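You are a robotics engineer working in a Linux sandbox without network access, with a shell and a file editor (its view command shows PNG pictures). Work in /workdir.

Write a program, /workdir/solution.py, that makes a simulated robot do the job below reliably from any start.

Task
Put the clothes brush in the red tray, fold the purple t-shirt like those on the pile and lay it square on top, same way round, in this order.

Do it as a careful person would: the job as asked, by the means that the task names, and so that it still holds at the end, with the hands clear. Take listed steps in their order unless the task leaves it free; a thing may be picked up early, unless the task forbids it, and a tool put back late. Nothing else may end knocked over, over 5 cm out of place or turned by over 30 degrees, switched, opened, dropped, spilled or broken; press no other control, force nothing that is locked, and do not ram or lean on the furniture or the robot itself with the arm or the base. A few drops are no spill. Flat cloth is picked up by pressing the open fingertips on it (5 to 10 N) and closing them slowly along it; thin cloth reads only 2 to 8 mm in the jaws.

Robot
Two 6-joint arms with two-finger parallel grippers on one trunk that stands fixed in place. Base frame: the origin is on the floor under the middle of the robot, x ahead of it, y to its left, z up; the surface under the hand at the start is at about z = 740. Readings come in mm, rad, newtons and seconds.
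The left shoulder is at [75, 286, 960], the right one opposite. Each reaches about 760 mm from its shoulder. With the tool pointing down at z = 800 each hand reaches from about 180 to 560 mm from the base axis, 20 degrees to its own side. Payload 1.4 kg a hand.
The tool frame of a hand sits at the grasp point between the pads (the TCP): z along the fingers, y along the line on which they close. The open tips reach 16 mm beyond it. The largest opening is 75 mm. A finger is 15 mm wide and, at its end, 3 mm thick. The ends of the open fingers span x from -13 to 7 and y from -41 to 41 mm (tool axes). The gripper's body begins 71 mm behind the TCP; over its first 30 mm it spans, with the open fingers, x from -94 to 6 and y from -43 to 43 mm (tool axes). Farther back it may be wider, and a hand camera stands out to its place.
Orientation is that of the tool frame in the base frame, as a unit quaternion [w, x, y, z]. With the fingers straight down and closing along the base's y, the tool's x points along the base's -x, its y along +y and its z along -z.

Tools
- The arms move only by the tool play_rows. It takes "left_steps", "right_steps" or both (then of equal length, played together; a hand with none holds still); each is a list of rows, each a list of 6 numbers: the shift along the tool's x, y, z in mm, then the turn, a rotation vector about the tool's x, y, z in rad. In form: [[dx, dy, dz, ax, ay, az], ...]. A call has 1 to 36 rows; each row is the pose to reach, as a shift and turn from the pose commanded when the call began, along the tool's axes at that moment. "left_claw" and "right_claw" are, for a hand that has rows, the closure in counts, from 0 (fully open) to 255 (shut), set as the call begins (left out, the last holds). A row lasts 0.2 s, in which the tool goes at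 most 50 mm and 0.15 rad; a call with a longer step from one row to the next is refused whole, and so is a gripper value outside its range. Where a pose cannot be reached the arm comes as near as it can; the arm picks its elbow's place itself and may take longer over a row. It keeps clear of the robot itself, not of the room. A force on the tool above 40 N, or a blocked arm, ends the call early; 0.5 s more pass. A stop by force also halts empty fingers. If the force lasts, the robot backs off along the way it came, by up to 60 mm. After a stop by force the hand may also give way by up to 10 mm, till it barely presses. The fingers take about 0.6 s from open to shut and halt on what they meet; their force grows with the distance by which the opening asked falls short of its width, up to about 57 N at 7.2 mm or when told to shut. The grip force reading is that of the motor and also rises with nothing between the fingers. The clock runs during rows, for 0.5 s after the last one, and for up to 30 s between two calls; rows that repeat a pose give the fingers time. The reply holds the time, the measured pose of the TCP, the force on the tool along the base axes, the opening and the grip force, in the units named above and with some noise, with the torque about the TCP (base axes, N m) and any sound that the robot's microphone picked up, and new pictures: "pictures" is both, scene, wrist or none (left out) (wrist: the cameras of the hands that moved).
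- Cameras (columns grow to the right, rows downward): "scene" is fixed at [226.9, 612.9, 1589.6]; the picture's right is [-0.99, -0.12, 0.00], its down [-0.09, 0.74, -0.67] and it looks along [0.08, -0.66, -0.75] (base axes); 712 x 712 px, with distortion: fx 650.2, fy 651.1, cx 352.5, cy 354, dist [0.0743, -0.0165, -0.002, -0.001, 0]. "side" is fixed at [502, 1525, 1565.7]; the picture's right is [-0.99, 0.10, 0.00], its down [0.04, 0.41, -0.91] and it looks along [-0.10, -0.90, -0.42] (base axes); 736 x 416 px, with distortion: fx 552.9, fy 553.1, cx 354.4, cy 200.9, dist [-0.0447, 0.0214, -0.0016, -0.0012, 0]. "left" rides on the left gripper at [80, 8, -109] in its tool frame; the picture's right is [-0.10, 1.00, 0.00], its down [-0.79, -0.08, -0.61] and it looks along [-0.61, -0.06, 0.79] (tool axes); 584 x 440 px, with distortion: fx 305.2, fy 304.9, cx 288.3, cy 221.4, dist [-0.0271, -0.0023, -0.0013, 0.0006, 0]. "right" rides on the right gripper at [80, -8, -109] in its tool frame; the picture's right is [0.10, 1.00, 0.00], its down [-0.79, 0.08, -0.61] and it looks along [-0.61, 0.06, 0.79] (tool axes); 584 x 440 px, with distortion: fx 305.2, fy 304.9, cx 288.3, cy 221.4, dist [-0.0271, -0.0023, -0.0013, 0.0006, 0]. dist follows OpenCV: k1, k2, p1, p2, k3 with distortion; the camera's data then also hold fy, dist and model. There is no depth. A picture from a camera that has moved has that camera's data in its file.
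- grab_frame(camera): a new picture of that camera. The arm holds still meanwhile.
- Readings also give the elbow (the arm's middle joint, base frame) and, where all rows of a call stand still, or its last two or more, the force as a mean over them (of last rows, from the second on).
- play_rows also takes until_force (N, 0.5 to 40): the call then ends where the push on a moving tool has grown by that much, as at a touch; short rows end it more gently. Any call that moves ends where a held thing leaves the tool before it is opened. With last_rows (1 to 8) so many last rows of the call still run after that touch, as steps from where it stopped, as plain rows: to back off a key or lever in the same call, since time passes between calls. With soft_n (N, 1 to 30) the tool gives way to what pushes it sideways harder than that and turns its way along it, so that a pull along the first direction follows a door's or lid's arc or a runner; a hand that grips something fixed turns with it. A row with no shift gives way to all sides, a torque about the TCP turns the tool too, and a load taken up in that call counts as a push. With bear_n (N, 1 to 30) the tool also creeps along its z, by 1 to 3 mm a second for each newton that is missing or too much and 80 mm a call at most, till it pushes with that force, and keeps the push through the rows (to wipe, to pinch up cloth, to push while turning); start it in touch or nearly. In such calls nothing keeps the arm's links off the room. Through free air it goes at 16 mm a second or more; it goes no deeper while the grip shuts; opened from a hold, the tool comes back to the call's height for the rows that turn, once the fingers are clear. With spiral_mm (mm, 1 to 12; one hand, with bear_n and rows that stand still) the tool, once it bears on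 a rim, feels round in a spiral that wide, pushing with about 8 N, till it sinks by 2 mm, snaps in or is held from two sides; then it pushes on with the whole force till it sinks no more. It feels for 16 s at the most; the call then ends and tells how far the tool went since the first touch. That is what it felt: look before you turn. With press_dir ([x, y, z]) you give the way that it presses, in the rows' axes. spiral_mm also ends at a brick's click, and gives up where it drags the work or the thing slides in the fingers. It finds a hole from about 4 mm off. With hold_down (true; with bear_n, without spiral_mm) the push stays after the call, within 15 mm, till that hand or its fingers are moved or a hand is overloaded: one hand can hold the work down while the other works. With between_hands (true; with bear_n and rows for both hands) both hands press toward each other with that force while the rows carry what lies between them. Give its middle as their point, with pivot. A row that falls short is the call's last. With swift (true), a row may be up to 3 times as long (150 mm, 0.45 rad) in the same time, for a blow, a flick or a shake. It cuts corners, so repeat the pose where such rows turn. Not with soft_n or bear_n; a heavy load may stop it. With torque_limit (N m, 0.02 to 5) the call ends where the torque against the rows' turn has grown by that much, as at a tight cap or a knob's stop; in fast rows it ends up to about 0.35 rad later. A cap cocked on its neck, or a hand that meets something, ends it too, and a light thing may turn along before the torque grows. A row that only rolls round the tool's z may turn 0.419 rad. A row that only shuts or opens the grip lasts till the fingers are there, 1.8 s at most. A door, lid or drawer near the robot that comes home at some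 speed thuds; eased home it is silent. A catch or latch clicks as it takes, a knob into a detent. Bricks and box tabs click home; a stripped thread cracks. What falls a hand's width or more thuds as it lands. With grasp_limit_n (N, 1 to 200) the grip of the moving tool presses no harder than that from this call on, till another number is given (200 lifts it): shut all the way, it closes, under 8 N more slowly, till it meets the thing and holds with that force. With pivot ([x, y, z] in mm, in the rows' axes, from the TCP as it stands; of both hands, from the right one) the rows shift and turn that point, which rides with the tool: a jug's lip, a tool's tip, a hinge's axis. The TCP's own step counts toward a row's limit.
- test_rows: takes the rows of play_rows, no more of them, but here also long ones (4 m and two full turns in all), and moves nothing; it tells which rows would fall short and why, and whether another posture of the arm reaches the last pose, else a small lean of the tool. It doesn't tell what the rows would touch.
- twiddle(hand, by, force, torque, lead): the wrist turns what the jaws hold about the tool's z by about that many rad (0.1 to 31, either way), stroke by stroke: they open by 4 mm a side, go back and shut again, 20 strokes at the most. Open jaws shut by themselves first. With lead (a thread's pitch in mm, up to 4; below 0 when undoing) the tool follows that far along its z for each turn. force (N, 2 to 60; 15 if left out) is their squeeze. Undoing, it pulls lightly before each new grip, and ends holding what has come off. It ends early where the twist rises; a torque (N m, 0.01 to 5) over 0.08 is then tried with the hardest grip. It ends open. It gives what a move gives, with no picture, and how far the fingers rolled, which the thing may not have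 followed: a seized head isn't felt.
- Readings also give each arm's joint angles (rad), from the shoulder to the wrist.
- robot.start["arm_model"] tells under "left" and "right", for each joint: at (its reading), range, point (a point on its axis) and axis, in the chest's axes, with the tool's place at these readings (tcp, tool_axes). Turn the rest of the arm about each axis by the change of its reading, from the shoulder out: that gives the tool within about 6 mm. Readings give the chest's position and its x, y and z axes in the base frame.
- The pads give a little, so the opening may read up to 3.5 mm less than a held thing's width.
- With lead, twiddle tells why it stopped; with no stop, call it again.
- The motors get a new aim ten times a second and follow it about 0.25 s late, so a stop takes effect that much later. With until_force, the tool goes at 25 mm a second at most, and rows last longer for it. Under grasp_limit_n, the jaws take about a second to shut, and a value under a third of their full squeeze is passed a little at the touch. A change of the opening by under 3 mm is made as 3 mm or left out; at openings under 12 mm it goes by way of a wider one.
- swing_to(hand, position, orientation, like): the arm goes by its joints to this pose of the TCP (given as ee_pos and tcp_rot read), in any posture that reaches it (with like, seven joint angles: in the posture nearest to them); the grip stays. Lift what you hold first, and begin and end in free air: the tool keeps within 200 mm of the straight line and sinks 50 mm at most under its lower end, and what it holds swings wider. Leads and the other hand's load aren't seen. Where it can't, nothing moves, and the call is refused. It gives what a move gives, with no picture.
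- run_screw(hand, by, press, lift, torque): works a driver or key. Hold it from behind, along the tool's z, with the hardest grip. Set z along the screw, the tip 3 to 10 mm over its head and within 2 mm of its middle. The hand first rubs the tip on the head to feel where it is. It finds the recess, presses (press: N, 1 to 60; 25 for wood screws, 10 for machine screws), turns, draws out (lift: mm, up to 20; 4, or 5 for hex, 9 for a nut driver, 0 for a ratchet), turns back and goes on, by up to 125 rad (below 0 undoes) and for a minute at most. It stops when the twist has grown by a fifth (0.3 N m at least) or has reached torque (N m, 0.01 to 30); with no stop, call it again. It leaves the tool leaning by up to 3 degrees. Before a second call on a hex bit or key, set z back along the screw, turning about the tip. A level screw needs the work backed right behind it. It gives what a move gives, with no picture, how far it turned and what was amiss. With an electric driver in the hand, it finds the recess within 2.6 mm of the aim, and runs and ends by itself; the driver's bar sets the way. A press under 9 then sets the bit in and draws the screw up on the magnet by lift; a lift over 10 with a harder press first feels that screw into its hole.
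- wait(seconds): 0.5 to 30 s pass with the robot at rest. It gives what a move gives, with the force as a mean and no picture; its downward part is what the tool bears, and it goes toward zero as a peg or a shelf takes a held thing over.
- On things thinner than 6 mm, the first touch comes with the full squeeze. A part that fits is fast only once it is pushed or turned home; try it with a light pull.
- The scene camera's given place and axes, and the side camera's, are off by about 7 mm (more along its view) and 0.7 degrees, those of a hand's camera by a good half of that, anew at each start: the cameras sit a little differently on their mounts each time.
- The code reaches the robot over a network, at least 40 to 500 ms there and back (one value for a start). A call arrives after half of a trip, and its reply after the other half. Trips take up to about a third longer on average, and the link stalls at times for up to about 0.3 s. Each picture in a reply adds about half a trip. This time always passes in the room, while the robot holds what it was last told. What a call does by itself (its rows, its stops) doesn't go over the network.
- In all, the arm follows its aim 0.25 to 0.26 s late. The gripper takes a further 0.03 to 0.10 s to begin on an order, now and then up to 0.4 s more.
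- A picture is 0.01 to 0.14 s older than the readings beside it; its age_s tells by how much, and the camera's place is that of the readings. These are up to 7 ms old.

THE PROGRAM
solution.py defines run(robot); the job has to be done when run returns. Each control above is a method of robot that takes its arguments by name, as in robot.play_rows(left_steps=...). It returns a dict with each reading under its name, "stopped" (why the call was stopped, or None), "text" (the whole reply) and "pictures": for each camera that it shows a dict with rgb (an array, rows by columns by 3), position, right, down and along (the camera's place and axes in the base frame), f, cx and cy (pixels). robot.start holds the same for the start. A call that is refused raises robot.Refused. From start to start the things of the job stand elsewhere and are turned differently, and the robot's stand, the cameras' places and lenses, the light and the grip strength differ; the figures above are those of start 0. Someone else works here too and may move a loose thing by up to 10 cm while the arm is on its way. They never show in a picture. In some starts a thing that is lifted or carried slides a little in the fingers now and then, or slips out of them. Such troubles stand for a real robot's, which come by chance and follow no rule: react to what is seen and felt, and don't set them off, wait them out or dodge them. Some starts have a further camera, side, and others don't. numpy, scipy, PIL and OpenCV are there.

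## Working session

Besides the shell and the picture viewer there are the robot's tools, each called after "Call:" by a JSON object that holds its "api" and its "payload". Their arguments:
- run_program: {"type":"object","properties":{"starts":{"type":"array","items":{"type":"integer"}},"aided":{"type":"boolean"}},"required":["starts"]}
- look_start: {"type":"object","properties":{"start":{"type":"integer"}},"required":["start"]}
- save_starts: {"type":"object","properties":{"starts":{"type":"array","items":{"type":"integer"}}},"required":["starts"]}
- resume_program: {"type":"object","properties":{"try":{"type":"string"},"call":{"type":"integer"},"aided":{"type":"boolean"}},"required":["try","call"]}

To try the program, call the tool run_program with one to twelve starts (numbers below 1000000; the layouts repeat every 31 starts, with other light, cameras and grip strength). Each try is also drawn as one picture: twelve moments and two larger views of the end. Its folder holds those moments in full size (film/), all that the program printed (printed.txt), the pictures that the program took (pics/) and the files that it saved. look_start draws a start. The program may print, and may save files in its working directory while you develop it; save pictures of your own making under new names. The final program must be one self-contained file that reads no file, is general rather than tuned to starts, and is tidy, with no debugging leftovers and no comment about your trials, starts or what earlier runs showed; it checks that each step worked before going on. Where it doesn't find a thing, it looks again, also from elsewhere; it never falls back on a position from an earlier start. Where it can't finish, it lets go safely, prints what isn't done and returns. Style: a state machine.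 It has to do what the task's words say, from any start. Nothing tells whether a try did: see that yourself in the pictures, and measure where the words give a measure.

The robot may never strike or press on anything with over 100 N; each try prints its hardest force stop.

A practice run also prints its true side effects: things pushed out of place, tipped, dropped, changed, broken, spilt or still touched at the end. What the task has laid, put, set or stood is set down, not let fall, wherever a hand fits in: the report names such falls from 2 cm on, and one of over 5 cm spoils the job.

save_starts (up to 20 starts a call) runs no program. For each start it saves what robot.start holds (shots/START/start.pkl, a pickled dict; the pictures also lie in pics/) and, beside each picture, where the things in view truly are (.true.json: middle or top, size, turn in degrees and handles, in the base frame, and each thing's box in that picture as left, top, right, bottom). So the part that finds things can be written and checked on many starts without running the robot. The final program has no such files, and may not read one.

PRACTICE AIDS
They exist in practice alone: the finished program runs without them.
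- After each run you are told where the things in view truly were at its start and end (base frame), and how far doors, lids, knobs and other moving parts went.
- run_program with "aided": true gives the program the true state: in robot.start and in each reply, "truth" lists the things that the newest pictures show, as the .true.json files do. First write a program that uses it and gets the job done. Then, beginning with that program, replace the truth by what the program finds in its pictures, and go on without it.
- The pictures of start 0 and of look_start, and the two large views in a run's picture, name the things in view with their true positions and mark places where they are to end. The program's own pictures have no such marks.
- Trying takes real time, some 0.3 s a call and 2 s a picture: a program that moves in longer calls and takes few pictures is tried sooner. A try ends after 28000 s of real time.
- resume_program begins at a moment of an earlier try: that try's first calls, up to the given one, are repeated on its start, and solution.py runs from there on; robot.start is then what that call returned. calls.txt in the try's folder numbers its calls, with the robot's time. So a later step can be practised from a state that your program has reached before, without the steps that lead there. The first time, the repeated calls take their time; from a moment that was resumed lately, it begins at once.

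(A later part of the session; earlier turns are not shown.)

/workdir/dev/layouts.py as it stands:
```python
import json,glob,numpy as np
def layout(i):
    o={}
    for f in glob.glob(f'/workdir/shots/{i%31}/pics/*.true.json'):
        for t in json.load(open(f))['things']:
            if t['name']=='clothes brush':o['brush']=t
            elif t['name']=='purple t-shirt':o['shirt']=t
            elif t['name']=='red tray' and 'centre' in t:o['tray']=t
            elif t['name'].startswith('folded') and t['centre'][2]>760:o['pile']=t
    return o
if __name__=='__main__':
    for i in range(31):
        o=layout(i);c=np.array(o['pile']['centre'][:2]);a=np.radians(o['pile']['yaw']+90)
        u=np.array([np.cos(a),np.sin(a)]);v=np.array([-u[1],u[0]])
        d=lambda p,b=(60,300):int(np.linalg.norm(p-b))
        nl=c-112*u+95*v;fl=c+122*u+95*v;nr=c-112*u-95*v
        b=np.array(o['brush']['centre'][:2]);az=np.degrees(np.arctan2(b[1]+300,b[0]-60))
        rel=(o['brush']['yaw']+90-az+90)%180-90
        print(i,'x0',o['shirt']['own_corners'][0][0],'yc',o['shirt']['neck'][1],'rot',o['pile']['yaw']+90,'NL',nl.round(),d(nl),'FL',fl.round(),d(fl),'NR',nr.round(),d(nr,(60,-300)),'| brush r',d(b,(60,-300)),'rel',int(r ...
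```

Call:
{"api": "run_program", "payload": {"starts": [2015,2016,2017,2018,2019,2020,2021,2022,2023,2024,2025,2026], "aided": true}}

```text
start 2015: the program ran to its end; ended at 41 s after 26 calls; force stops 0; side effects: none; picture: runs/021_start2015/film.png
truly, at the start (base frame, mm): clothes brush middle [711.0, -438.0, 757.0], turned -27.0 degrees; red tray top [315.0, 295.0, 744.0], turned -90.0 degrees; purple t-shirt middle [444.0, -40.0, 742.0], its own corners (two of the hem, then the upper outer ends) [[184.0, 142.0, 742.0], [184.0, -222.0, 743.0], [571.0, -315.0, 743.0], [571.0, 234.0, 743.0]], the middle of its top edge [668.0, -40.0, 742.0], 100% lying open; folded purple t-shirt middle [428.0, -477.0, 771.0], turned -96.0 degrees; folded purple t-shirt middle [425.0, -478.0, 750.0], turned -99.0 degrees; red tray middle [315.0, 295.0, 754.0], turned -90.0 degrees
truly, at the end (base frame, mm): clothes brush middle [711.0, -438.0, 757.0], turned -27.0 degrees; red tray top [315.0, 295.0, 744.0], turned -90.0 degrees; purple t-shirt middle [444.0, -41.0, 742.0], its own corners (two of the hem, then the upper outer ends) [[187.0, 141.0, 742.0], [185.0, -223.0, 742.0], [571.0, -315.0, 742.0], [570.0, 234.0, 742.0]], the middle of its top edge [668.0, -40.0, 742.0], 100% lying open; folded purple t-shirt middle [428.0, -477.0, 771.0], turned -96.0 degrees; folded purple t-shirt middle [425.0, -478.0, 750.0], turned -99.0 degrees; red tray middle [315.0, 295.0, 754.0], turned -90.0 degrees
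turn_brush: the brush is out of reach
turn_brush: the brush is out of reach
turn_brush: the brush is out of reach
turn_brush: the brush is out of reach
turn_brush: the brush is out of reach
Not done: brush in the tray; shirt folded and laid square on the pile
t 37.9

start 2016: the program ran to its end; ended at 251 s after 151 calls; force stops 0; side effects: none; picture: runs/021_start2016/film.png
truly, at the start (base frame, mm): clothes brush middle [625.0, -345.0, 757.0], turned 123.0 degrees; red tray top [315.0, 445.0, 744.0], turned -90.0 degrees; purple t-shirt middle [444.0, 110.0, 742.0], its own corners (two of the hem, then the upper outer ends) [[184.0, 292.0, 742.0], [184.0, -72.0, 743.0], [571.0, -165.0, 743.0], [571.0, 384.0, 743.0]], the middle of its top edge [668.0, 110.0, 742.0], 100% lying open; folded purple t-shirt middle [356.0, -301.0, 771.0], turned -107.0 degrees; folded purple t-shirt middle [355.0, -299.0, 750.0], turned -109.0 degrees; red tray middle [315.0, 445.0, 754.0], turned -90.0 degrees
truly, at the end (base frame, mm): clothes brush middle [319.0, 446.0, 761.0], turned 95.0 degrees; red tray top [315.0, 445.0, 744.0], turned -90.0 degrees; purple t-shirt middle [433.0, 4.0, 750.0], its own corners (two of the hem, then the upper outer ends) [[217.0, 64.0, 742.0], [267.0, -69.0, 742.0], [531.0, -9.0, 741.0], [536.0, -46.0, 745.0]], the middle of its top edge [603.0, -23.0, 742.0], 45% lying open; red tray middle [315.0, 445.0, 754.0], turned -90.0 degrees; folded purple t-shirt middle [357.0, -292.0, 771.0], turned -107.0 degrees; folded purple t-shirt middle [355.0, -293.0, 750.0], turned -110.0 degrees
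fold_onto_pile: the cloth was not pinched up
find_strip: the shirt is not to be seen
find_strip: the shirt is not to be seen
find_strip: the shirt is not to be seen
find_strip: the shirt is not to be seen
Not done: shirt folded and laid square on the pile
t 251.0

start 2017: the program ran to its end; ended at 225 s after 104 calls; force stops 0; side effects: none; picture: runs/021_start2017/film.png
truly, at the start (base frame, mm): clothes brush middle [612.0, -432.0, 757.0], turned -29.0 degrees; red tray top [315.0, 295.0, 744.0], turned -90.0 degrees; purple t-shirt middle [444.0, -40.0, 742.0], its own corners (two of the hem, then the upper outer ends) [[184.0, 142.0, 742.0], [184.0, -222.0, 743.0], [571.0, -315.0, 743.0], [571.0, 234.0, 743.0]], the middle of its top edge [668.0, -40.0, 742.0], 100% lying open; folded purple t-shirt middle [348.0, -462.0, 771.0], turned -90.0 degrees; folded purple t-shirt middle [345.0, -459.0, 750.0], turned -92.0 degrees; red tray middle [315.0, 295.0, 754.0], turned -90.0 degrees
truly, at the end (base frame, mm): clothes brush middle [321.0, 289.0, 761.0], turned -89.0 degrees; red tray top [315.0, 295.0, 744.0], turned -90.0 degrees; purple t-shirt middle [354.0, -454.0, 794.0], its own corners (two of the hem, then the upper outer ends) [[469.0, -382.0, 790.0], [470.0, -539.0, 787.0], [403.0, -454.0, 786.0], [419.0, -405.0, 795.0]], the middle of its top edge [475.0, -477.0, 782.0], 30% lying open; folded purple t-shirt middle [357.0, -451.0, 771.0], turned -92.0 degrees; folded purple t-shirt middle [354.0, -457.0, 750.0], turned -94.0 degrees; red tray middle [315.0, 295.0, 754.0], turned -90.0 degrees
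Done.
t 223.8

start 2018: the program ran to its end; ended at 193 s after 104 calls; force stops 0; side effects: none; picture: runs/021_start2018/film.png
truly, at the start (base frame, mm): clothes brush middle [574.0, -418.0, 757.0], turned 133.0 degrees; red tray top [315.0, 295.0, 744.0], turned -90.0 degrees; purple t-shirt middle [444.0, -40.0, 742.0], its own corners (two of the hem, then the upper outer ends) [[184.0, 142.0, 742.0], [184.0, -222.0, 743.0], [571.0, -315.0, 743.0], [571.0, 234.0, 743.0]], the middle of its top edge [668.0, -40.0, 742.0], 100% lying open; folded purple t-shirt middle [342.0, -473.0, 771.0], turned -92.0 degrees; folded purple t-shirt middle [339.0, -471.0, 750.0], turned -94.0 degrees; red tray middle [315.0, 295.0, 754.0], turned -90.0 degrees
truly, at the end (base frame, mm): clothes brush middle [316.0, 292.0, 761.0], turned 92.0 degrees; red tray top [315.0, 295.0, 744.0], turned -90.0 degrees; purple t-shirt middle [339.0, -469.0, 791.0], its own corners (two of the hem, then the upper outer ends) [[461.0, -401.0, 787.0], [445.0, -582.0, 785.0], [390.0, -464.0, 787.0], [411.0, -441.0, 786.0]], the middle of its top edge [458.0, -490.0, 782.0], 32% lying open; folded purple t-shirt middle [342.0, -468.0, 771.0], turned -96.0 degrees; folded purple t-shirt middle [340.0, -472.0, 750.0], turned -98.0 degrees; red tray middle [315.0, 295.0, 754.0], turned -90.0 degrees
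Done.
t 193.1

start 2019: the program ran to its end; ended at 219 s after 103 calls; force stops 0; side effects: none; picture: runs/021_start2019/film.png
truly, at the start (base frame, mm): clothes brush middle [733.0, -397.0, 757.0], turned 52.0 degrees; red tray top [315.0, 295.0, 744.0], turned -90.0 degrees; purple t-shirt middle [444.0, -40.0, 742.0], its own corners (two of the hem, then the upper outer ends) [[184.0, 142.0, 742.0], [184.0, -222.0, 743.0], [571.0, -315.0, 743.0], [571.0, 234.0, 743.0]], the middle of its top edge [668.0, -40.0, 742.0], 100% lying open; folded purple t-shirt middle [336.0, -460.0, 771.0], turned -90.0 degrees; folded purple t-shirt middle [333.0, -457.0, 750.0], turned -93.0 degrees; red tray middle [315.0, 295.0, 754.0], turned -90.0 degrees
truly, at the end (base frame, mm): clothes brush middle [315.0, 294.0, 761.0], turned 89.0 degrees; red tray top [315.0, 295.0, 744.0], turned -90.0 degrees; purple t-shirt middle [326.0, -453.0, 791.0], its own corners (two of the hem, then the upper outer ends) [[465.0, -391.0, 792.0], [443.0, -561.0, 791.0], [375.0, -438.0, 790.0], [377.0, -444.0, 787.0]], the middle of its top edge [439.0, -477.0, 789.0], 32% lying open; folded purple t-shirt middle [335.0, -453.0, 771.0], turned -97.0 degrees; folded purple t-shirt middle [331.0, -460.0, 750.0], turned -99.0 degrees; red tray middle [315.0, 295.0, 754.0], turned -90.0 degrees
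Not done: shirt folded and laid square on the pile
t 218.4

start 2020: the program ran to its end; ended at 229 s after 102 calls; force stops 0; side effects: none; picture: runs/021_start2020/film.png
truly, at the start (base frame, mm): clothes brush middle [711.0, -269.0, 757.0], turned -105.0 degrees; red tray top [315.0, 445.0, 744.0], turned -90.0 degrees; purple t-shirt middle [444.0, 110.0, 742.0], its own corners (two of the hem, then the upper outer ends) [[184.0, 292.0, 742.0], [184.0, -72.0, 743.0], [571.0, -164.0, 743.0], [571.0, 384.0, 743.0]], the middle of its top edge [668.0, 110.0, 742.0], 100% lying open; folded purple t-shirt middle [395.0, -299.0, 771.0], turned -80.0 degrees; folded purple t-shirt middle [395.0, -289.0, 750.0], turned -83.0 degrees; red tray middle [315.0, 445.0, 754.0], turned -90.0 degrees
truly, at the end (base frame, mm): clothes brush middle [309.0, 449.0, 761.0], turned -94.0 degrees; red tray top [315.0, 445.0, 744.0], turned -90.0 degrees; purple t-shirt middle [389.0, -281.0, 791.0], its own corners (two of the hem, then the upper outer ends) [[499.0, -210.0, 788.0], [487.0, -353.0, 794.0], [459.0, -317.0, 793.0], [462.0, -265.0, 786.0]], the middle of its top edge [511.0, -272.0, 781.0], 32% lying open; red tray middle [315.0, 445.0, 754.0], turned -90.0 degrees; folded purple t-shirt middle [390.0, -288.0, 771.0], turned -86.0 degrees; folded purple t-shirt middle [391.0, -286.0, 750.0], turned -88.0 degrees
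Done.
t 227.7

start 2021: the program ran to its end; ended at 178 s after 87 calls; force stops 0; side effects: none; picture: runs/021_start2021/film.png
truly, at the start (base frame, mm): clothes brush middle [733.0, -392.0, 757.0], turned -43.0 degrees; red tray top [315.0, 295.0, 744.0], turned -90.0 degrees; purple t-shirt middle [444.0, -40.0, 742.0], its own corners (two of the hem, then the upper outer ends) [[184.0, 142.0, 742.0], [184.0, -222.0, 743.0], [571.0, -315.0, 743.0], [571.0, 234.0, 743.0]], the middle of its top edge [668.0, -40.0, 742.0], 100% lying open; folded purple t-shirt middle [350.0, -420.0, 771.0], turned -99.0 degrees; folded purple t-shirt middle [348.0, -424.0, 750.0], turned -102.0 degrees; red tray middle [315.0, 295.0, 754.0], turned -90.0 degrees
truly, at the end (base frame, mm): clothes brush middle [315.0, 296.0, 761.0], turned -87.0 degrees; red tray top [315.0, 295.0, 744.0], turned -90.0 degrees; purple t-shirt middle [449.0, 26.0, 747.0], its own corners (two of the hem, then the upper outer ends) [[200.0, 64.0, 742.0], [190.0, -20.0, 742.0], [570.0, 43.0, 745.0], [567.0, 11.0, 741.0]], the middle of its top edge [671.0, 17.0, 742.0], 57% lying open; folded purple t-shirt middle [353.0, -406.0, 771.0], turned -102.0 degrees; folded purple t-shirt middle [350.0, -415.0, 750.0], turned -104.0 degrees; red tray middle [315.0, 295.0, 754.0], turned -90.0 degrees
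fold_onto_pile: the edges of the folded shirt are not to be seen
fold_onto_pile: the edges of the folded shirt are not to be seen
fold_onto_pile: the edges of the folded shirt are not to be seen
fold_onto_pile: the edges of the folded shirt are not to be seen
fold_onto_pile: the edges of the folded shirt are not to be seen
Not done: shirt folded and laid square on the pile
t 177.2

start 2022: the program ran to its end; ended at 199 s after 103 calls; force stops 0; side effects: none; picture: runs/021_start2022/film.png
truly, at the start (base frame, mm): clothes brush middle [715.0, -314.0, 757.0], turned 26.0 degrees; red tray top [315.0, 395.0, 744.0], turned -90.0 degrees; purple t-shirt middle [444.0, 60.0, 742.0], its own corners (two of the hem, then the upper outer ends) [[184.0, 242.0, 742.0], [184.0, -122.0, 743.0], [571.0, -215.0, 743.0], [571.0, 334.0, 743.0]], the middle of its top edge [668.0, 60.0, 742.0], 100% lying open; folded purple t-shirt middle [359.0, -349.0, 771.0], turned -88.0 degrees; folded purple t-shirt middle [357.0, -344.0, 750.0], turned -90.0 degrees; red tray middle [315.0, 395.0, 754.0], turned -90.0 degrees
truly, at the end (base frame, mm): clothes brush middle [314.0, 407.0, 761.0], turned 87.0 degrees; red tray top [315.0, 395.0, 744.0], turned -90.0 degrees; purple t-shirt middle [418.0, -125.0, 748.0], its own corners (two of the hem, then the upper outer ends) [[166.0, -79.0, 742.0], [198.0, -213.0, 742.0], [547.0, -95.0, 746.0], [529.0, -121.0, 752.0]], the middle of its top edge [629.0, -87.0, 742.0], 58% lying open; red tray middle [315.0, 395.0, 754.0], turned -90.0 degrees
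pass_brush: the move was stopped: stopped in row 1 (right hand): the held thing left the tool; the commanded pose is now the measured one
fold_onto_pile: the edges of the folded shirt are not to be seen
fold_onto_pile: the edges of the folded shirt are not to be seen
fold_onto_pile: the edges of the folded shirt are not to be seen
fold_onto_pile: the edges of the folded shirt are not to be seen
fold_onto_pile: the edges of the folded shirt are not to be seen
Not done: shirt folded and laid square on the pile
t 198.4

start 2023: the program ran to its end; ended at 240 s after 112 calls; force stops 0; side effects: none; picture: runs/021_start2023/film.png
truly, at the start (base frame, mm): clothes brush middle [720.0, -383.0, 757.0], turned -91.0 degrees; red tray top [365.0, 395.0, 744.0], turned -90.0 degrees; purple t-shirt middle [494.0, 60.0, 742.0], its own corners (two of the hem, then the upper outer ends) [[234.0, 242.0, 742.0], [234.0, -122.0, 743.0], [621.0, -215.0, 743.0], [621.0, 334.0, 743.0]], the middle of its top edge [718.0, 60.0, 742.0], 100% lying open; red tray middle [365.0, 395.0, 754.0], turned -90.0 degrees; folded purple t-shirt middle [452.0, -374.0, 771.0], turned -76.0 degrees; folded purple t-shirt middle [451.0, -364.0, 750.0], turned -78.0 degrees
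truly, at the end (base frame, mm): clothes brush middle [368.0, 391.0, 761.0], turned -86.0 degrees; red tray top [365.0, 395.0, 744.0], turned -90.0 degrees; purple t-shirt middle [442.0, -361.0, 792.0], its own corners (two of the hem, then the upper outer ends) [[531.0, -214.0, 775.0], [553.0, -399.0, 789.0], [496.0, -352.0, 789.0], [493.0, -344.0, 795.0]], the middle of its top edge [564.0, -349.0, 777.0], 32% lying open; red tray middle [365.0, 395.0, 754.0], turned -90.0 degrees; folded purple t-shirt middle [441.0, -362.0, 771.0], turned -80.0 degrees; folded purple t-shirt middle [444.0, -358.0, 750.0], turned -79.0 degrees
Done.
t 239.8

start 2024: the program ran to its end; ended at 208 s after 109 calls; force stops 0; side effects: none; picture: runs/021_start2024/film.png
truly, at the start (base frame, mm): clothes brush middle [736.0, -230.0, 757.0], turned 73.0 degrees; red tray top [315.0, 445.0, 744.0], turned -90.0 degrees; purple t-shirt middle [444.0, 110.0, 742.0], its own corners (two of the hem, then the upper outer ends) [[184.0, 292.0, 742.0], [184.0, -72.0, 743.0], [571.0, -165.0, 743.0], [571.0, 384.0, 743.0]], the middle of its top edge [668.0, 110.0, 742.0], 100% lying open; folded purple t-shirt middle [341.0, -323.0, 771.0], turned -80.0 degrees; folded purple t-shirt middle [340.0, -313.0, 750.0], turned -82.0 degrees; red tray middle [315.0, 445.0, 754.0], turned -90.0 degrees
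truly, at the end (base frame, mm): clothes brush middle [308.0, 443.0, 761.0], turned 92.0 degrees; red tray top [315.0, 445.0, 744.0], turned -90.0 degrees; purple t-shirt middle [333.0, -334.0, 790.0], its own corners (two of the hem, then the upper outer ends) [[460.0, -226.0, 785.0], [406.0, -420.0, 757.0], [379.0, -331.0, 787.0], [406.0, -301.0, 787.0]], the middle of its top edge [450.0, -321.0, 788.0], 33% lying open; red tray middle [315.0, 445.0, 754.0], turned -90.0 degrees; folded purple t-shirt middle [337.0, -324.0, 771.0], turned -82.0 degrees; folded purple t-shirt middle [339.0, -317.0, 750.0], turned -84.0 degrees
Done.
t 208.2

start 2025: the program ran to its end; ended at 222 s after 104 calls; force stops 0; side effects: none; picture: runs/021_start2025/film.png
truly, at the start (base frame, mm): clothes brush middle [643.0, -463.0, 757.0], turned -122.0 degrees; red tray top [315.0, 345.0, 744.0], turned -90.0 degrees; purple t-shirt middle [444.0, 10.0, 742.0], its own corners (two of the hem, then the upper outer ends) [[184.0, 192.0, 742.0], [184.0, -172.0, 743.0], [571.0, -265.0, 743.0], [571.0, 284.0, 743.0]], the middle of its top edge [668.0, 10.0, 742.0], 100% lying open; folded purple t-shirt middle [325.0, -393.0, 771.0], turned -90.0 degrees; folded purple t-shirt middle [322.0, -390.0, 750.0], turned -92.0 degrees; red tray middle [315.0, 345.0, 754.0], turned -90.0 degrees
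truly, at the end (base frame, mm): clothes brush middle [324.0, 357.0, 761.0], turned -90.0 degrees; red tray top [315.0, 345.0, 744.0], turned -90.0 degrees; purple t-shirt middle [341.0, -375.0, 797.0], its own corners (two of the hem, then the upper outer ends) [[446.0, -326.0, 785.0], [421.0, -441.0, 788.0], [405.0, -383.0, 798.0], [403.0, -370.0, 792.0]], the middle of its top edge [471.0, -390.0, 782.0], 31% lying open; folded purple t-shirt middle [347.0, -383.0, 771.0], turned -92.0 degrees; folded purple t-shirt middle [343.0, -389.0, 750.0], turned -95.0 degrees; red tray middle [315.0, 345.0, 754.0], turned -90.0 degrees
Done.
t 221.1

start 2026: the program ran to its end; ended at 211 s after 117 calls; force stops 0; side effects: none; picture: runs/021_start2026/film.png
truly, at the start (base frame, mm): clothes brush middle [647.0, -310.0, 757.0], turned -99.0 degrees; red tray top [365.0, 395.0, 744.0], turned -90.0 degrees; purple t-shirt middle [494.0, 60.0, 742.0], its own corners (two of the hem, then the upper outer ends) [[234.0, 242.0, 742.0], [234.0, -122.0, 743.0], [621.0, -215.0, 743.0], [621.0, 334.0, 743.0]], the middle of its top edge [718.0, 60.0, 742.0], 100% lying open; folded purple t-shirt middle [389.0, -374.0, 771.0], turned -93.0 degrees; folded purple t-shirt middle [386.0, -373.0, 750.0], turned -96.0 degrees; red tray middle [365.0, 395.0, 754.0], turned -90.0 degrees
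truly, at the end (base frame, mm): clothes brush middle [365.0, 389.0, 761.0], turned -90.0 degrees; red tray top [365.0, 395.0, 744.0], turned -90.0 degrees; purple t-shirt middle [377.0, -378.0, 794.0], its own corners (two of the hem, then the upper outer ends) [[506.0, -334.0, 790.0], [455.0, -454.0, 797.0], [444.0, -407.0, 792.0], [432.0, -377.0, 786.0]], the middle of its top edge [501.0, -391.0, 783.0], 32% lying open; red tray middle [365.0, 395.0, 754.0], turned -90.0 degrees; folded purple t-shirt middle [390.0, -371.0, 771.0], turned -98.0 degrees; folded purple t-shirt middle [386.0, -380.0, 750.0], turned -99.0 degrees
Done.
t 210.6
```

```bash
cd /workdir; ls; ls src dev; wc -l src/*.py; cat dev/build.sh; cat dev/exp021.py; cat dev/hook.py
```

```text
__pycache__
dev
pics
runs
shots
solution.py
src
start0
view
dev:
__pycache__
at.py
base.py
build.sh
counter
crop.py
dry.py
exp010.py
exp015.py
exp017.py
exp018.py
exp021.py
fake.py
fold.py
fold2.py
hook.py
kin.py
last.sh
layouts.py
logs.sh
mont.py
om.py
ortho.py
pk.sh
score.py
see.py
sub.py
summ.py
t_bias.py
t_brush.py
t_cal.py
t_cal2.py
t_col.py
t_find.py
t_frame.py
t_ik.py
t_once.py
t_park.py
t_pile.py
t_pile2.py
t_slide.py
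t_tip.py
t_tip2.py
t_tip3.py
tab.py
zoom.py

src:
1_geometry.py
2_sight.py
3_motion.py
4_brush.py
5_cloth.py
6_job.py
  139 src/1_geometry.py
  235 src/2_sight.py
  165 src/3_motion.py
   55 src/4_brush.py
  121 src/5_cloth.py
  409 src/6_job.py
 1124 total
#!/bin/bash
# build.sh [experiment]: solution.py from src, with the development hooks if an experiment is named
cd /workdir; cat src/[0-9]_*.py > solution.py
[ -n "$1" ] && cat dev/hook.py dev/$1.py >> solution.py
python3 -m py_compile solution.py && wc -l solution.py
def run(robot):
    n=startno();V=STARTS.index(n) if n in STARTS else 0
    v=VARIANTS[V%len(VARIANTS)]
    globals().update(v);log('variant',v,truths(n));j=Job(robot)
    fo=j.fold_onto_pile;cc=j.check_cloth_held;busy=[]
    def fold_onto_pile():
        busy.append(1);r=fo();busy.clear();j.arms.park();closeups(j,j.spot['pile']);return r
    def check():
        if busy:j.glance();_truth(j)
        cc()
    j.fold_onto_pile=fold_onto_pile;j.check_cloth_held=check
    j.run();print('t',j.arms.reply['t'])
VARIANTS=[{},dict(MIDDLE_INSET=20),dict(MIDDLE_INSET=42),dict(MIDDLE_SPREAD=8)]
STARTS=[2015+k for k in range(12)]
# development hooks: logging and truth
import sys,os,time,pickle,json,traceback
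sys.path.insert(0,'/workdir/dev')
from layouts import layout
np.set_printoptions(precision=1,suppress=True,linewidth=200)
_f=open('log.txt','w',buffering=1)
def log(*a): print(*a,file=_f)
def startno(): return int(os.getcwd().split('start')[-1].split('_')[0])
def truths(i):
    o=layout(i);s=o['shirt']['neck']
    return dict(shirt=np.array([s[0]-484,s[1],0]),**{k:np.array([*o[k]['centre'][:2],o[k]['yaw']+90]) for k in ('pile','tray','brush')})
_play=Arms.play;_n=[0]
def _logged(self,way,claw=None,**k):
    t=time.time();fr=sys._getframe(1);who=[]
    while fr and len(who)<6:
        if fr.f_code.co_name not in('<genexpr>','run','_logged'):who.append(fr.f_code.co_name)
        fr=fr.f_back
    try: return _play(self,way,claw,**k)
    finally:
        r=self.reply;_n[0]+=1
        log(f'[{_n[0]}] {"<".join(who[:4])} rows={len(next(iter(way.values())))} t={r["t"]} real={time.time()-t:.0f} stop={r["stopped"]}')
        for h in way:
            p,R=self.pose(h)
            log('   ',h,'tip',tip_of((p,R)),'off',-self.miss(h),'lag',self.lag[h],'rot',np.degrees(Rotation.from_matrix(R@self.aim[h][1].T).as_rotvec()),'F',r[h+'_contact_force'],'w',self.opening(h),r[h+'_grasp_force'])
        for l in r['text'].split('\n'):
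            if not l.startswith(('t:','left_','right_','chest')) and l.strip() and 'joints allow' not in l and 'stops so far' not in l: log('    >',l)
Arms.play=_logged
THINGS={'brush':(BRUSH,WOOD),'tray':(TRAY,RED),'shirt':(SHIRT,PURPLE),'pile':(PILE,PURPLE)}
NAMES=dict(brush=BRUSH,tray=TRAY,pile=PILE,shirt=SHIRT,strip=STRIP,stack=STACK,onceL=ONE_SIDE_FOLDED[1],onceR=ONE_SIDE_FOLDED[-1])
_find=View.find
def _lfind(self,shape,hue,need,hint=None):
    self.share=0;s=_find(self,shape,hue,need,hint);log('find',[k for k,v in NAMES.items() if v is shape],s,round(self.share,2));return s
View.find=_lfind
_match=View.match
def _lmatch(self,*a):
    r=_match(self,*a);self.share=max(getattr(self,'share',0),r[1]);return r
View.match=_lmatch
def truefit(pic,T,names=('shirt','tray','brush')):
    v=View(pic,np.zeros(6));px={}
    for k in names:
        sh,hue=THINGS[k];h=sh[:,2].mean();sp=_find(v,sh,hue,.3)
        if sp is None or apart(sp,T[k])>45:continue
        o=np.concatenate(v.outlines(hue,h));o=o[gaps_to(v.silhouette(sh,sp,h),o)<7]
        px[k]=v.pixels(np.c_[o,np.full(len(o),h)])
    sc=np.r_[7,7,7,[np.radians(.5)]*3]
    def f(c):
        w=View(pic,c*sc)
        return np.concatenate([c*4]+[gaps_to(w.silhouette(THINGS[k][0],T[k],THINGS[k][0][:,2].mean()),w.onto(p,THINGS[k][0][:,2].mean())) for k,p in px.items()])
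    return least_squares(f,np.zeros(6),loss='soft_l1',f_scale=3).x*sc

def _wrap(cls,name,after=None):
    f=getattr(cls,name)
    def g(self,*a,**k):
        if cls is Job and not a:log('STATE',name,self.arms.reply['t'],'cpu %.1f'%time.process_time())
        try:r=f(self,*a,**k)
        except Trouble as e:
            if cls is Job and not a:log('TROUBLE',name,e)
            raise
        if after:after(self,a,r)
        return r
    g.__name__=name;setattr(cls,name,g)
def _truth(self,a=None,r=None):
    for t in getattr(self,'last_truth',[]):
        if 'shirt' in t['name'] and 'neck' in t:log('   truth shirt',{k:t[k] for k in ('own_corners','corners','neck','top_z')})
        elif 'centre' in t:log('   truth',t['name'],t['centre'],t['yaw']+90,t.get('tilt'))
def _glance(self):
    r=self.robot.grab_frame(camera='scene');self.last_truth=r.get('truth',[]);return View(r['pictures']['scene'],self.correction)
Job.glance=_glance
for _s in [k for k,v in vars(Job).items() if callable(v) and v.__code__.co_argcount==1 and k not in('__init__','glance','other_views','run','look','check_unmoved','set_down','open_hands','rise') and not k.startswith('check_cloth')]:_wrap(Job,_s)
_look=Job.look
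def _llook(self,*n):
    try:_look(self,*n)
    finally:_truth(self)
Job.look=_llook
_cal=Job.calibrate
def calibrate(s):
    r=_cal(s);log('calib',s.correction[:3],np.degrees(s.correction[3:]),s.arms.offset);return r
Job.calibrate=calibrate
_wrap(Job,'centred_on_brush',lambda s,a,r:log('centred',a[0],r[0]-a[1][0]))
_wrap(View,'overhang',lambda s,a,r:log('overhang',r))
_wrap(Job,'touch',lambda s,a,r:log('touch',a,r[0],r[1][2]))
_wrap(Job,'has_moved',lambda s,a,r:log('has_moved',a,r))
_wrap(View,'section',lambda s,a,r:log('section',r))
def closeups(job,spot):
    job.arms.travel({'right':[(np.r_[at(spot,-60),960],facing(spot[2],-5))]},hold=1)
    job.last_truth=job.robot.grab_frame(camera='right').get('truth',[]);_truth(job)
    if 'side' in job.robot.start['pictures']:job.robot.grab_frame(camera='side')
    job.arms.park()
```

```bash
cd /workdir; cat src/1_geometry.py src/2_sight.py
```

```text
"""Put the brush in the tray, fold the t-shirt and lay it square on the pile.

Lengths are in mm and angles in degrees, in the robot's base frame.
A pose is (position, rotation matrix) of a TCP; a spot is (x, y, heading) on the table.
"""
import itertools
import re
from collections import Counter

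import cv2
import numpy as np
from scipy.optimize import least_squares
from scipy.spatial import cKDTree
from scipy.spatial.transform import Rotation

HANDS = ("left", "right")
SIDE = {"left": 1, "right": -1}
ARM_BASE = {"left": np.array([60.0, 300.0]), "right": np.array([60.0, -300.0])}
DOWN = np.diag([-1.0, 1.0, -1.0])
UP = np.array([0.0, 0.0, 1.0])
TIP = np.array([0.0, 0.0, 16.0])
HAND_CAMERA = np.array([80.0, 0.0, -109.0])
HAND_BODY = np.array([(x, y, z) for x in (6.0, -44, -94) for y in (-43, 0, 43) for z in (-71, -101)])

TABLE = 740.0
CLOTH = TABLE + 2
BRUSH_TOP = TABLE + 34
TRAY_FLOOR = TABLE + 4
PILE_TOP = TABLE + 41
PILE_LENGTH, PILE_WIDTH = 244.0, 215.0


class Trouble(Exception):
    """A step did not go as it should."""


# ---------------------------------------------------------------- geometry

def turn(axis, angle):
    c, s = np.cos(np.radians(angle)), np.sin(np.radians(angle))
    return np.array({"x": [[1, 0, 0], [0, c, -s], [0, s, c]],
                     "y": [[c, 0, s], [0, 1, 0], [-s, 0, c]],
                     "z": [[c, -s, 0], [s, c, 0], [0, 0, 1]]}[axis])


def facing(heading, lean=0.0, roll=0.0):
    """Fingers down and closing across the heading, leaning ahead and rolled to the left."""
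    return turn("z", heading) @ turn("x", roll) @ turn("y", -lean) @ DOWN


def bearing(vector):
    return float(np.degrees(np.arctan2(vector[1], vector[0])))


def azimuth(hand, point):
    return bearing(np.asarray(point)[:2] - ARM_BASE[hand])


def nearest_axis(heading, wanted):
    """Of a line's two headings, the one nearer to the wanted heading."""
    return wanted + (heading - wanted + 90) % 180 - 90


def at(spot, ahead=0.0, left=0.0):
    return spot[:2] + turn("z", spot[2])[:2, :2] @ [ahead, left]


def local(spot, points):
    return (np.asarray(points)[..., :2] - spot[:2]) @ turn("z", spot[2])[:2, :2]


def apart(a, b):
    return float(np.hypot(a[0] - b[0], a[1] - b[1]))


def tip_of(pose):
    return pose[0] + pose[1] @ TIP


def tips_at(point, height, rotation):
    """The pose with the finger ends over a point and their lowest edge at a height."""
    return np.r_[point[:2], height + 7 * abs(rotation[2, 0])] - rotation @ TIP, rotation


def moved(pose, shift):
    return pose[0] + shift, pose[1]


def posture(hand, pose):
    """The arm at a pose: its leeway, and the places of its joints from the base to the wrist."""
    position, rotation = pose
    fingers = rotation[:, 2]
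    wrist = position - rotation @ (44.1, 0, 166.4)
    outward, across, _ = turn("z", azimuth(hand, wrist)).T
    link = fingers - across * (fingers @ across)
    link /= np.linalg.norm(link)
    root = np.r_[ARM_BASE[hand], 960] + 20 * outward
    line = wrist - 73.9 * link - root
    upper, fore, span = 264.0, 252.2, np.linalg.norm(line)
    elbow = np.arccos(np.clip((upper ** 2 + fore ** 2 - span ** 2) / (2 * upper * fore), -1, 1))
    rise = np.arctan2(line[2], line @ outward) + np.arccos(
        np.clip((upper ** 2 + span ** 2 - fore ** 2) / (2 * upper * span), -1, 1))
    shoulder, bend = np.pi / 2 - rise, elbow - 0.2402
    pitch = rise + bend - np.pi - np.arctan2(link[2], link @ outward)
    sway = np.arcsin(np.clip(fingers @ across, -1, 1))
    hinge = np.cross(link, across)
    twist = np.arctan2(np.cross(hinge, rotation[:, 0]) @ fingers, -hinge @ rotation[:, 0])
    limits = (2.059 - shoulder, shoulder + 1.536, bend - 0.035, 3.054 - bend,
              1.536 - abs(pitch), 1.536 - abs(sway), 2.059 - abs(twist))
    joints = [root - 100 * UP, root, root + upper * (np.cos(rise) * outward + np.sin(rise) * UP),
              root + line, wrist]
    return min((upper + fore - span) / 3, np.degrees(min(limits))), joints


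def leeway(hand, pose, lifts=(0,)):
    """How far a pose lies inside the arm's range: degrees to a joint limit or spare reach / 3."""
    return min(posture(hand, moved(pose, lift * UP))[0] for lift in lifts)


def sight_clearance(eye, targets, hand, pose):
    """How far the lines of sight to the targets pass from the arm and the hand's body."""
    joints = posture(hand, pose)[1]
    links = np.concatenate([np.linspace(a, b, 7) for a, b in zip(joints, joints[1:])])
    body = pose[0] + np.r_[HAND_BODY, [HAND_CAMERA, (40, 0, -115)]] @ pose[1].T
    lines = np.atleast_2d(targets) - eye
    lines /= np.linalg.norm(lines, axis=1, keepdims=True)
    gaps = [np.linalg.norm(np.cross(points[:, None] - eye, lines), axis=2).min(0) for points in (links, body)]
    return np.minimum(gaps[0] - 55, gaps[1] - 25)


def over_pile(pile, points, margin):
    return np.all(abs(local(pile, points)) < np.array([PILE_LENGTH, PILE_WIDTH]) / 2 + margin, axis=-1)


def hand_clear(pose, pile):
    """Whether the hand's body and camera stay off the table and the pile."""
    points = pose[0] + np.r_[HAND_BODY, [HAND_CAMERA]] @ pose[1].T
    points[-1, 2] -= 16
    return bool(np.all(points[:, 2] > np.where(over_pile(pile, points, 20), PILE_TOP + 10, TABLE + 16)))


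# ---------------------------------------------------------------- sight

PURPLE, RED, WOOD = 43.0, -4.0, -57.0
WORK_AREA = np.array([[150.0, -780.0], [900.0, 640.0]])


def prism(length, width, corner, heights):
    """Vertices of an upright block with rounded corners."""
    ring = [np.array([np.sign(c) * (length / 2 - corner), np.sign(s) * (width / 2 - corner)])
            + corner * np.array([c, s])
            for c, s in ((np.cos(a), np.sin(a)) for a in np.radians(np.arange(11.25, 360, 22.5)))]
    return np.array([[*point, z] for z in heights for point in ring])


BRUSH = prism(130, 44, 20, (TABLE + 15, BRUSH_TOP + 1))
TRAY = prism(190, 110, 0, (TABLE, TABLE + 28))
PILE = prism(227, 201, 38, (TABLE + 8, PILE_TOP - 3)) + (-1.6, -0.7, 0)
STACK = prism(234, 206, 34, (TABLE + 8, PILE_TOP + 22))
FINGERS = np.array([(x, side * y, z) for xs, y, z in (((6, -6), 2, 16), ((7, -34), 11, -29))
                    for x in xs for side in (1, -1)], float)
NECK = 484.0
HALF_SHIRT = [(0, 182), (293, 183), (279, 219), (378, 280), (388, 273), (460, 146),
              (490, 74), (502, 59), (488, 38), (NECK, 0)]
HALF_STRIP = [(0, 97), (440, 104), (474, 100)] + HALF_SHIRT[-4:]


def garment(left, right):
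    """A flat outline from its two halves, each given from the hem to the neck."""
    return np.array([(u, v, CLOTH) for u, v in left] + [(u, -v, CLOTH) for u, v in right[-2::-1]])


SHIRT = garment(HALF_SHIRT, HALF_SHIRT)
ONE_SIDE_FOLDED = {1: garment(HALF_STRIP, HALF_SHIRT), -1: garment(HALF_SHIRT, HALF_STRIP)}
STRIP = garment(HALF_STRIP, HALF_STRIP)


def evenly(polygon):
    """Points 4 mm apart along a polygon's edge."""
    ring = np.r_[polygon, polygon[:1]]
    run = np.r_[0, np.cumsum(np.linalg.norm(np.diff(ring, axis=0), axis=1))]
    marks = np.arange(0, min(run[-1], 8000), 4.0)
    return np.c_[np.interp(marks, run, ring[:, 0]), np.interp(marks, run, ring[:, 1])]


def gaps_to(polygon, points):
    """Distance of each point from the edge of a polygon."""
    edges = np.roll(polygon, -1, axis=0) - polygon
    offsets = points[:, None] - polygon
    share = np.clip((offsets * edges).sum(2) / ((edges ** 2).sum(1) + 1e-9), 0, 1)
    return np.linalg.norm(offsets - share[..., None] * edges, axis=2).min(1)


class View:
    """A picture with its camera, corrected by a shift (mm) and a rotation vector (rad)."""

    def __init__(self, picture, correction):
        self.picture = picture
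        self.eye = np.asarray(picture["position"]) + correction[:3]
        self.axes = Rotation.from_rotvec(correction[3:]).apply(
            np.array([picture["right"], picture["down"], picture["along"]]))
        self.lens = np.array([[picture["f"], 0, picture["cx"]],
                              [0, picture.get("fy", picture["f"]), picture["cy"]], [0, 0, 1.0]])
        self.distortion = np.asarray(picture.get("dist", np.zeros(5)), float)
        self.tint = None

    def pixels(self, points):
        seen = (np.reshape(points, (-1, 3)) - self.eye) @ self.axes.T
        flat = cv2.projectPoints(seen, np.zeros(3), np.zeros(3), self.lens, self.distortion)[0]
        return flat.reshape(*np.shape(points)[:-1], 2)

    def onto(self, pixels, height):
        """Where the rays through these pixels meet a level plane."""
        flat = cv2.undistortPoints(np.reshape(pixels, (-1, 1, 2)).astype(float),
                                   self.lens, self.distortion)[:, 0]
        rays = np.c_[flat, np.ones(len(flat))] @ self.axes
        return self.eye[:2] + rays[:, :2] * (height - self.eye[2]) / np.minimum(rays[:, 2:], -1e-3)

    def sample(self, layer, points):
        where = self.pixels(points).astype(np.float32)
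        return cv2.remap(layer, where[..., 0], where[..., 1], cv2.INTER_LINEAR)

    def strength(self, hue):
        """How strongly each pixel has this hue, taking the table's colour as grey."""
        if self.tint is None:
            light = np.log(cv2.GaussianBlur(self.picture["rgb"].astype(np.float32), (0, 0), 0.7) + 6)
            light[..., ::2] -= light[..., 1:2]
            grid = np.stack(np.meshgrid(np.arange(200, 800, 15.0), np.arange(-650, 550, 15.0), TABLE), -1)
            table = self.sample(light, grid[:, :, 0]).reshape(-1, 3)
            table = table[table[:, 1] > 1]
            grey = np.median(table[table[:, 1] > np.median(table[:, 1])], axis=0)
            self.tint = (light - grey)[..., ::2]
        axes = turn("z", hue)[:2, :2].astype(np.float32)
        along, aside = np.moveaxis(self.tint @ axes, -1, 0)
        return along * (abs(aside) < 0.4 * along)

    def outlines(self, hue, height):
        """The outlines of this hue in the work area, as points 4 mm apart at a height."""
        mask = (self.strength(hue) > 0.22).astype(np.uint8)
        mask = cv2.morphologyEx(mask, cv2.MORPH_OPEN, np.ones((3, 3), np.uint8))
        mask = cv2.resize(mask, None, fx=2, fy=2, interpolation=cv2.INTER_NEAREST)
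        found = []
        for contour in cv2.findContours(mask, cv2.RETR_EXTERNAL, cv2.CHAIN_APPROX_NONE)[0]:
            if len(contour) < 100:
                continue
            points = self.onto(contour[:, 0] / 2 - 0.25, height)
            points = cv2.blur(np.r_[points[-4:], points, points[:4]], (1, 9))[4:-4]
            middle = points.mean(0)
            if np.all(middle > WORK_AREA[0]) and np.all(middle < WORK_AREA[1]):
                found.append(evenly(points))
        return found

    def silhouette(self, shape, spot, height):
        """The outline that a shape at a spot shows, cast onto a level plane."""
        points = shape @ turn("z", spot[2]).T + [spot[0], spot[1], 0]
        scale = (self.eye[2] - height) / (self.eye[2] - points[:, 2:])
        cast = self.eye[:2] + (points[:, :2] - self.eye[:2]) * scale
        if np.ptp(shape[:, 2]) == 0:
            return cast
        return cast[cv2.convexHull(cast.astype(np.float32), returnPoints=False)[:, 0]]

    def in_frame(self, points, height):
        where = self.pixels(np.c_[points, np.full(len(points), height)])
        return np.all((where > 3) & (where < np.array(self.picture["rgb"].shape[1::-1]) - 4), axis=1)

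    def match(self, shape, outline, height, guess):
        """Fit a shape to an outline; gives the spot and the share of its edge that bears it out."""
        spot = np.asarray(guess, float)
        for slack in (15.0, 3.0):
            spot = spot + least_squares(
                lambda step: gaps_to(self.silhouette(shape, spot + step, height), outline), np.zeros(3),
                loss="cauchy", f_scale=slack, xtol=1e-2, ftol=1e-3, max_nfev=25).x
        edge = evenly(self.silhouette(shape, spot, height))
        shown = edge[self.in_frame(edge, height)]
        met = cKDTree(outline).query(shown)[0] < (12 if shape is PILE or shape is STACK else 7)
        return spot, met.sum() / max(len(shown), 0.55 * len(edge))

    def find(self, shape, hue, need, hint=None):
        """The spot of a thing of known shape and hue, or None if too little of its edge shows."""
        height = shape[:, 2].mean()
        full = cv2.contourArea(cv2.convexHull(shape[:, :2].astype(np.float32)))
        best = None
        for outline in self.outlines(hue, height):
            moments = cv2.moments(outline.astype(np.float32))
            guesses = [] if hint is None or cKDTree(outline).query(hint[:2])[0] > 250 else [hint]
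            whole = self.in_frame(outline, height)
            if 0.3 * full < moments["m00"] < 2.2 * full:
                middle = np.array([moments["m10"], moments["m01"]]) / moments["m00"]
                heading = bearing((moments["mu20"] - moments["mu02"], 2 * moments["mu11"])) / 2
                guess = np.r_[middle - 0.8 * shape[:, :2].mean(0), 0 if hue == PURPLE else heading]
                guesses.append(guess)
                if not whole.all():
                    guesses.append(guess + np.r_[0.5 * (outline[~whole].mean(0) - middle), 0])
            for guess in guesses if whole.sum() > 20 else ():
                spot, share = self.match(shape, outline[whole], height, guess)
                if share > need:
                    best, need = spot, share
        return best

    def section(self, strip, u):
        """The middle and the width of the folded strip at a distance u from its hem."""
        edge = local(strip, np.concatenate(self.outlines(PURPLE, CLOTH + 6)))
        offsets = edge[(abs(edge[:, 0] - u) < 45) & (abs(edge[:, 1]) < 125), 1]
        if min(np.sum(offsets > 60), np.sum(offsets < -60)) < 8:
            raise Trouble("the edges of the folded shirt are not to be seen")
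        left, right = np.median(offsets[offsets > 60]), np.median(offsets[offsets < -60])
        return np.r_[at(strip, u, (left + right) / 2), strip[2]], left - right

    def overhang(self, shape, spot):
        """How far purple cloth shows beyond a shape at a spot."""
        height = shape[:, 2].mean()
        edge = self.silhouette(shape, spot, height).astype(np.float32)
        return max((-cv2.pointPolygonTest(edge, (float(x), float(y)), True)
                    for outline in self.outlines(PURPLE, height) for x, y in outline), default=np.inf)

    def shows_shift(self, earlier, shape, hue, spot):
        """Whether the thing's hue shows near its spot where an earlier view had none."""
        height, ticks = shape[:, 2].mean(), np.arange(-260.0, 261.0, 4)
        middle = at(spot, *shape[:, :2].mean(0))
        grid = np.stack(np.meshgrid(middle[0] + ticks, middle[1] + ticks, height), -1)[:, :, 0]
        before = cv2.dilate(earlier.sample(earlier.strength(hue), grid), np.ones((5, 5), np.uint8))
        new = (self.sample(self.strength(hue), grid) > 0.3) & (before < 0.2)
        points = grid[cv2.erode(new.astype(np.uint8), np.ones((2, 2), np.uint8)) > 0][:, :2]
        edge = self.silhouette(shape, spot, height).astype(np.float32)
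        outside = [-cv2.pointPolygonTest(edge, (float(x), float(y)), True) for x, y in points]
        return sum(6 < gap < 110 for gap in outside) > 12

    def find_fingertips(self, pose):
        """The pixel of the shut fingers' end in front of the shirt, or None."""
        tip, search, size = tip_of(pose), 38, 17
        sight = (tip - self.eye) / np.linalg.norm(tip - self.eye)
        across = np.cross(sight, UP) / np.linalg.norm(np.cross(sight, UP))
        plane = np.array([across, np.cross(sight, across)])
        ticks = np.arange(-search - size, search + size + 1.0)
        purple = self.sample(self.strength(PURPLE), tip + np.stack(np.meshgrid(ticks, ticks), -1) @ plane)
        wedge = np.zeros((2 * size + 1,) * 2, np.float32)
        corners = (FINGERS - TIP) @ pose[1].T @ plane.T + size
        cv2.fillConvexPoly(wedge, cv2.convexHull(np.round(corners * 16).astype(np.int32)), 1.0, shift=4)
        if np.mean(purple > 0.3) < 0.2:
            return None
        cover = np.clip((0.9 - purple / np.median(purple[purple > 0.3])) / 0.35, 0, 1).astype(np.float32)
        misfit = cv2.matchTemplate(cover, cv2.GaussianBlur(wedge, (0, 0), 1.5), cv2.TM_SQDIFF) / wedge.size
        least, _, where, _ = cv2.minMaxLoc(misfit)
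        return self.pixels(tip + (np.array(where) - search) @ plane) if least < 0.04 else None


def showing_pose(hand, point, eye):
    """A pose with the fingertips on the cloth, turned so that the camera sees them."""
    def merit(option):
        pose = option[0]
        return min(sight_clearance(eye, tip_of(pose), hand, pose)[0], 45) - option[1]

    options = [(tips_at(point, CLOTH, facing(azimuth(hand, point) + swing, lean, roll)),
                0.3 * (abs(lean) + abs(roll)) + 0.03 * abs(swing))
               for swing, lean, roll in itertools.product((-60, -30, 0, 30, 60), (-15, 0, 15, 30), (-24, -12, 0, 12, 24))]
    return max((option for option in options if leeway(hand, option[0], (-15, 80)) > 6
                and (option[0][0] + option[0][1] @ HAND_CAMERA)[0] > 200), key=merit)[0]


def reconcile(touches):
    """The camera's correction and each hand's level offset that best explain where fingertips were seen."""
    spread = np.r_[np.full(3, 6.0), np.full(3, np.radians(0.45)), np.full(4, 3.0)]

    def unpack(values):
        values = values * spread
        return values[:6], dict(zip(HANDS, values[6:].reshape(2, 2)))

    def misfit(values):
        correction, offsets = unpack(values)
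        gaps = [View(picture, correction).onto(pixel, CLOTH + 4)[0] - tip[:2] - offsets[hand]
                for hand, picture, pixel, tip in touches]
        return np.r_[values, np.ravel(gaps) / 2.5]

    return unpack(least_squares(misfit, np.zeros(10), loss="soft_l1", f_scale=2).x)
```

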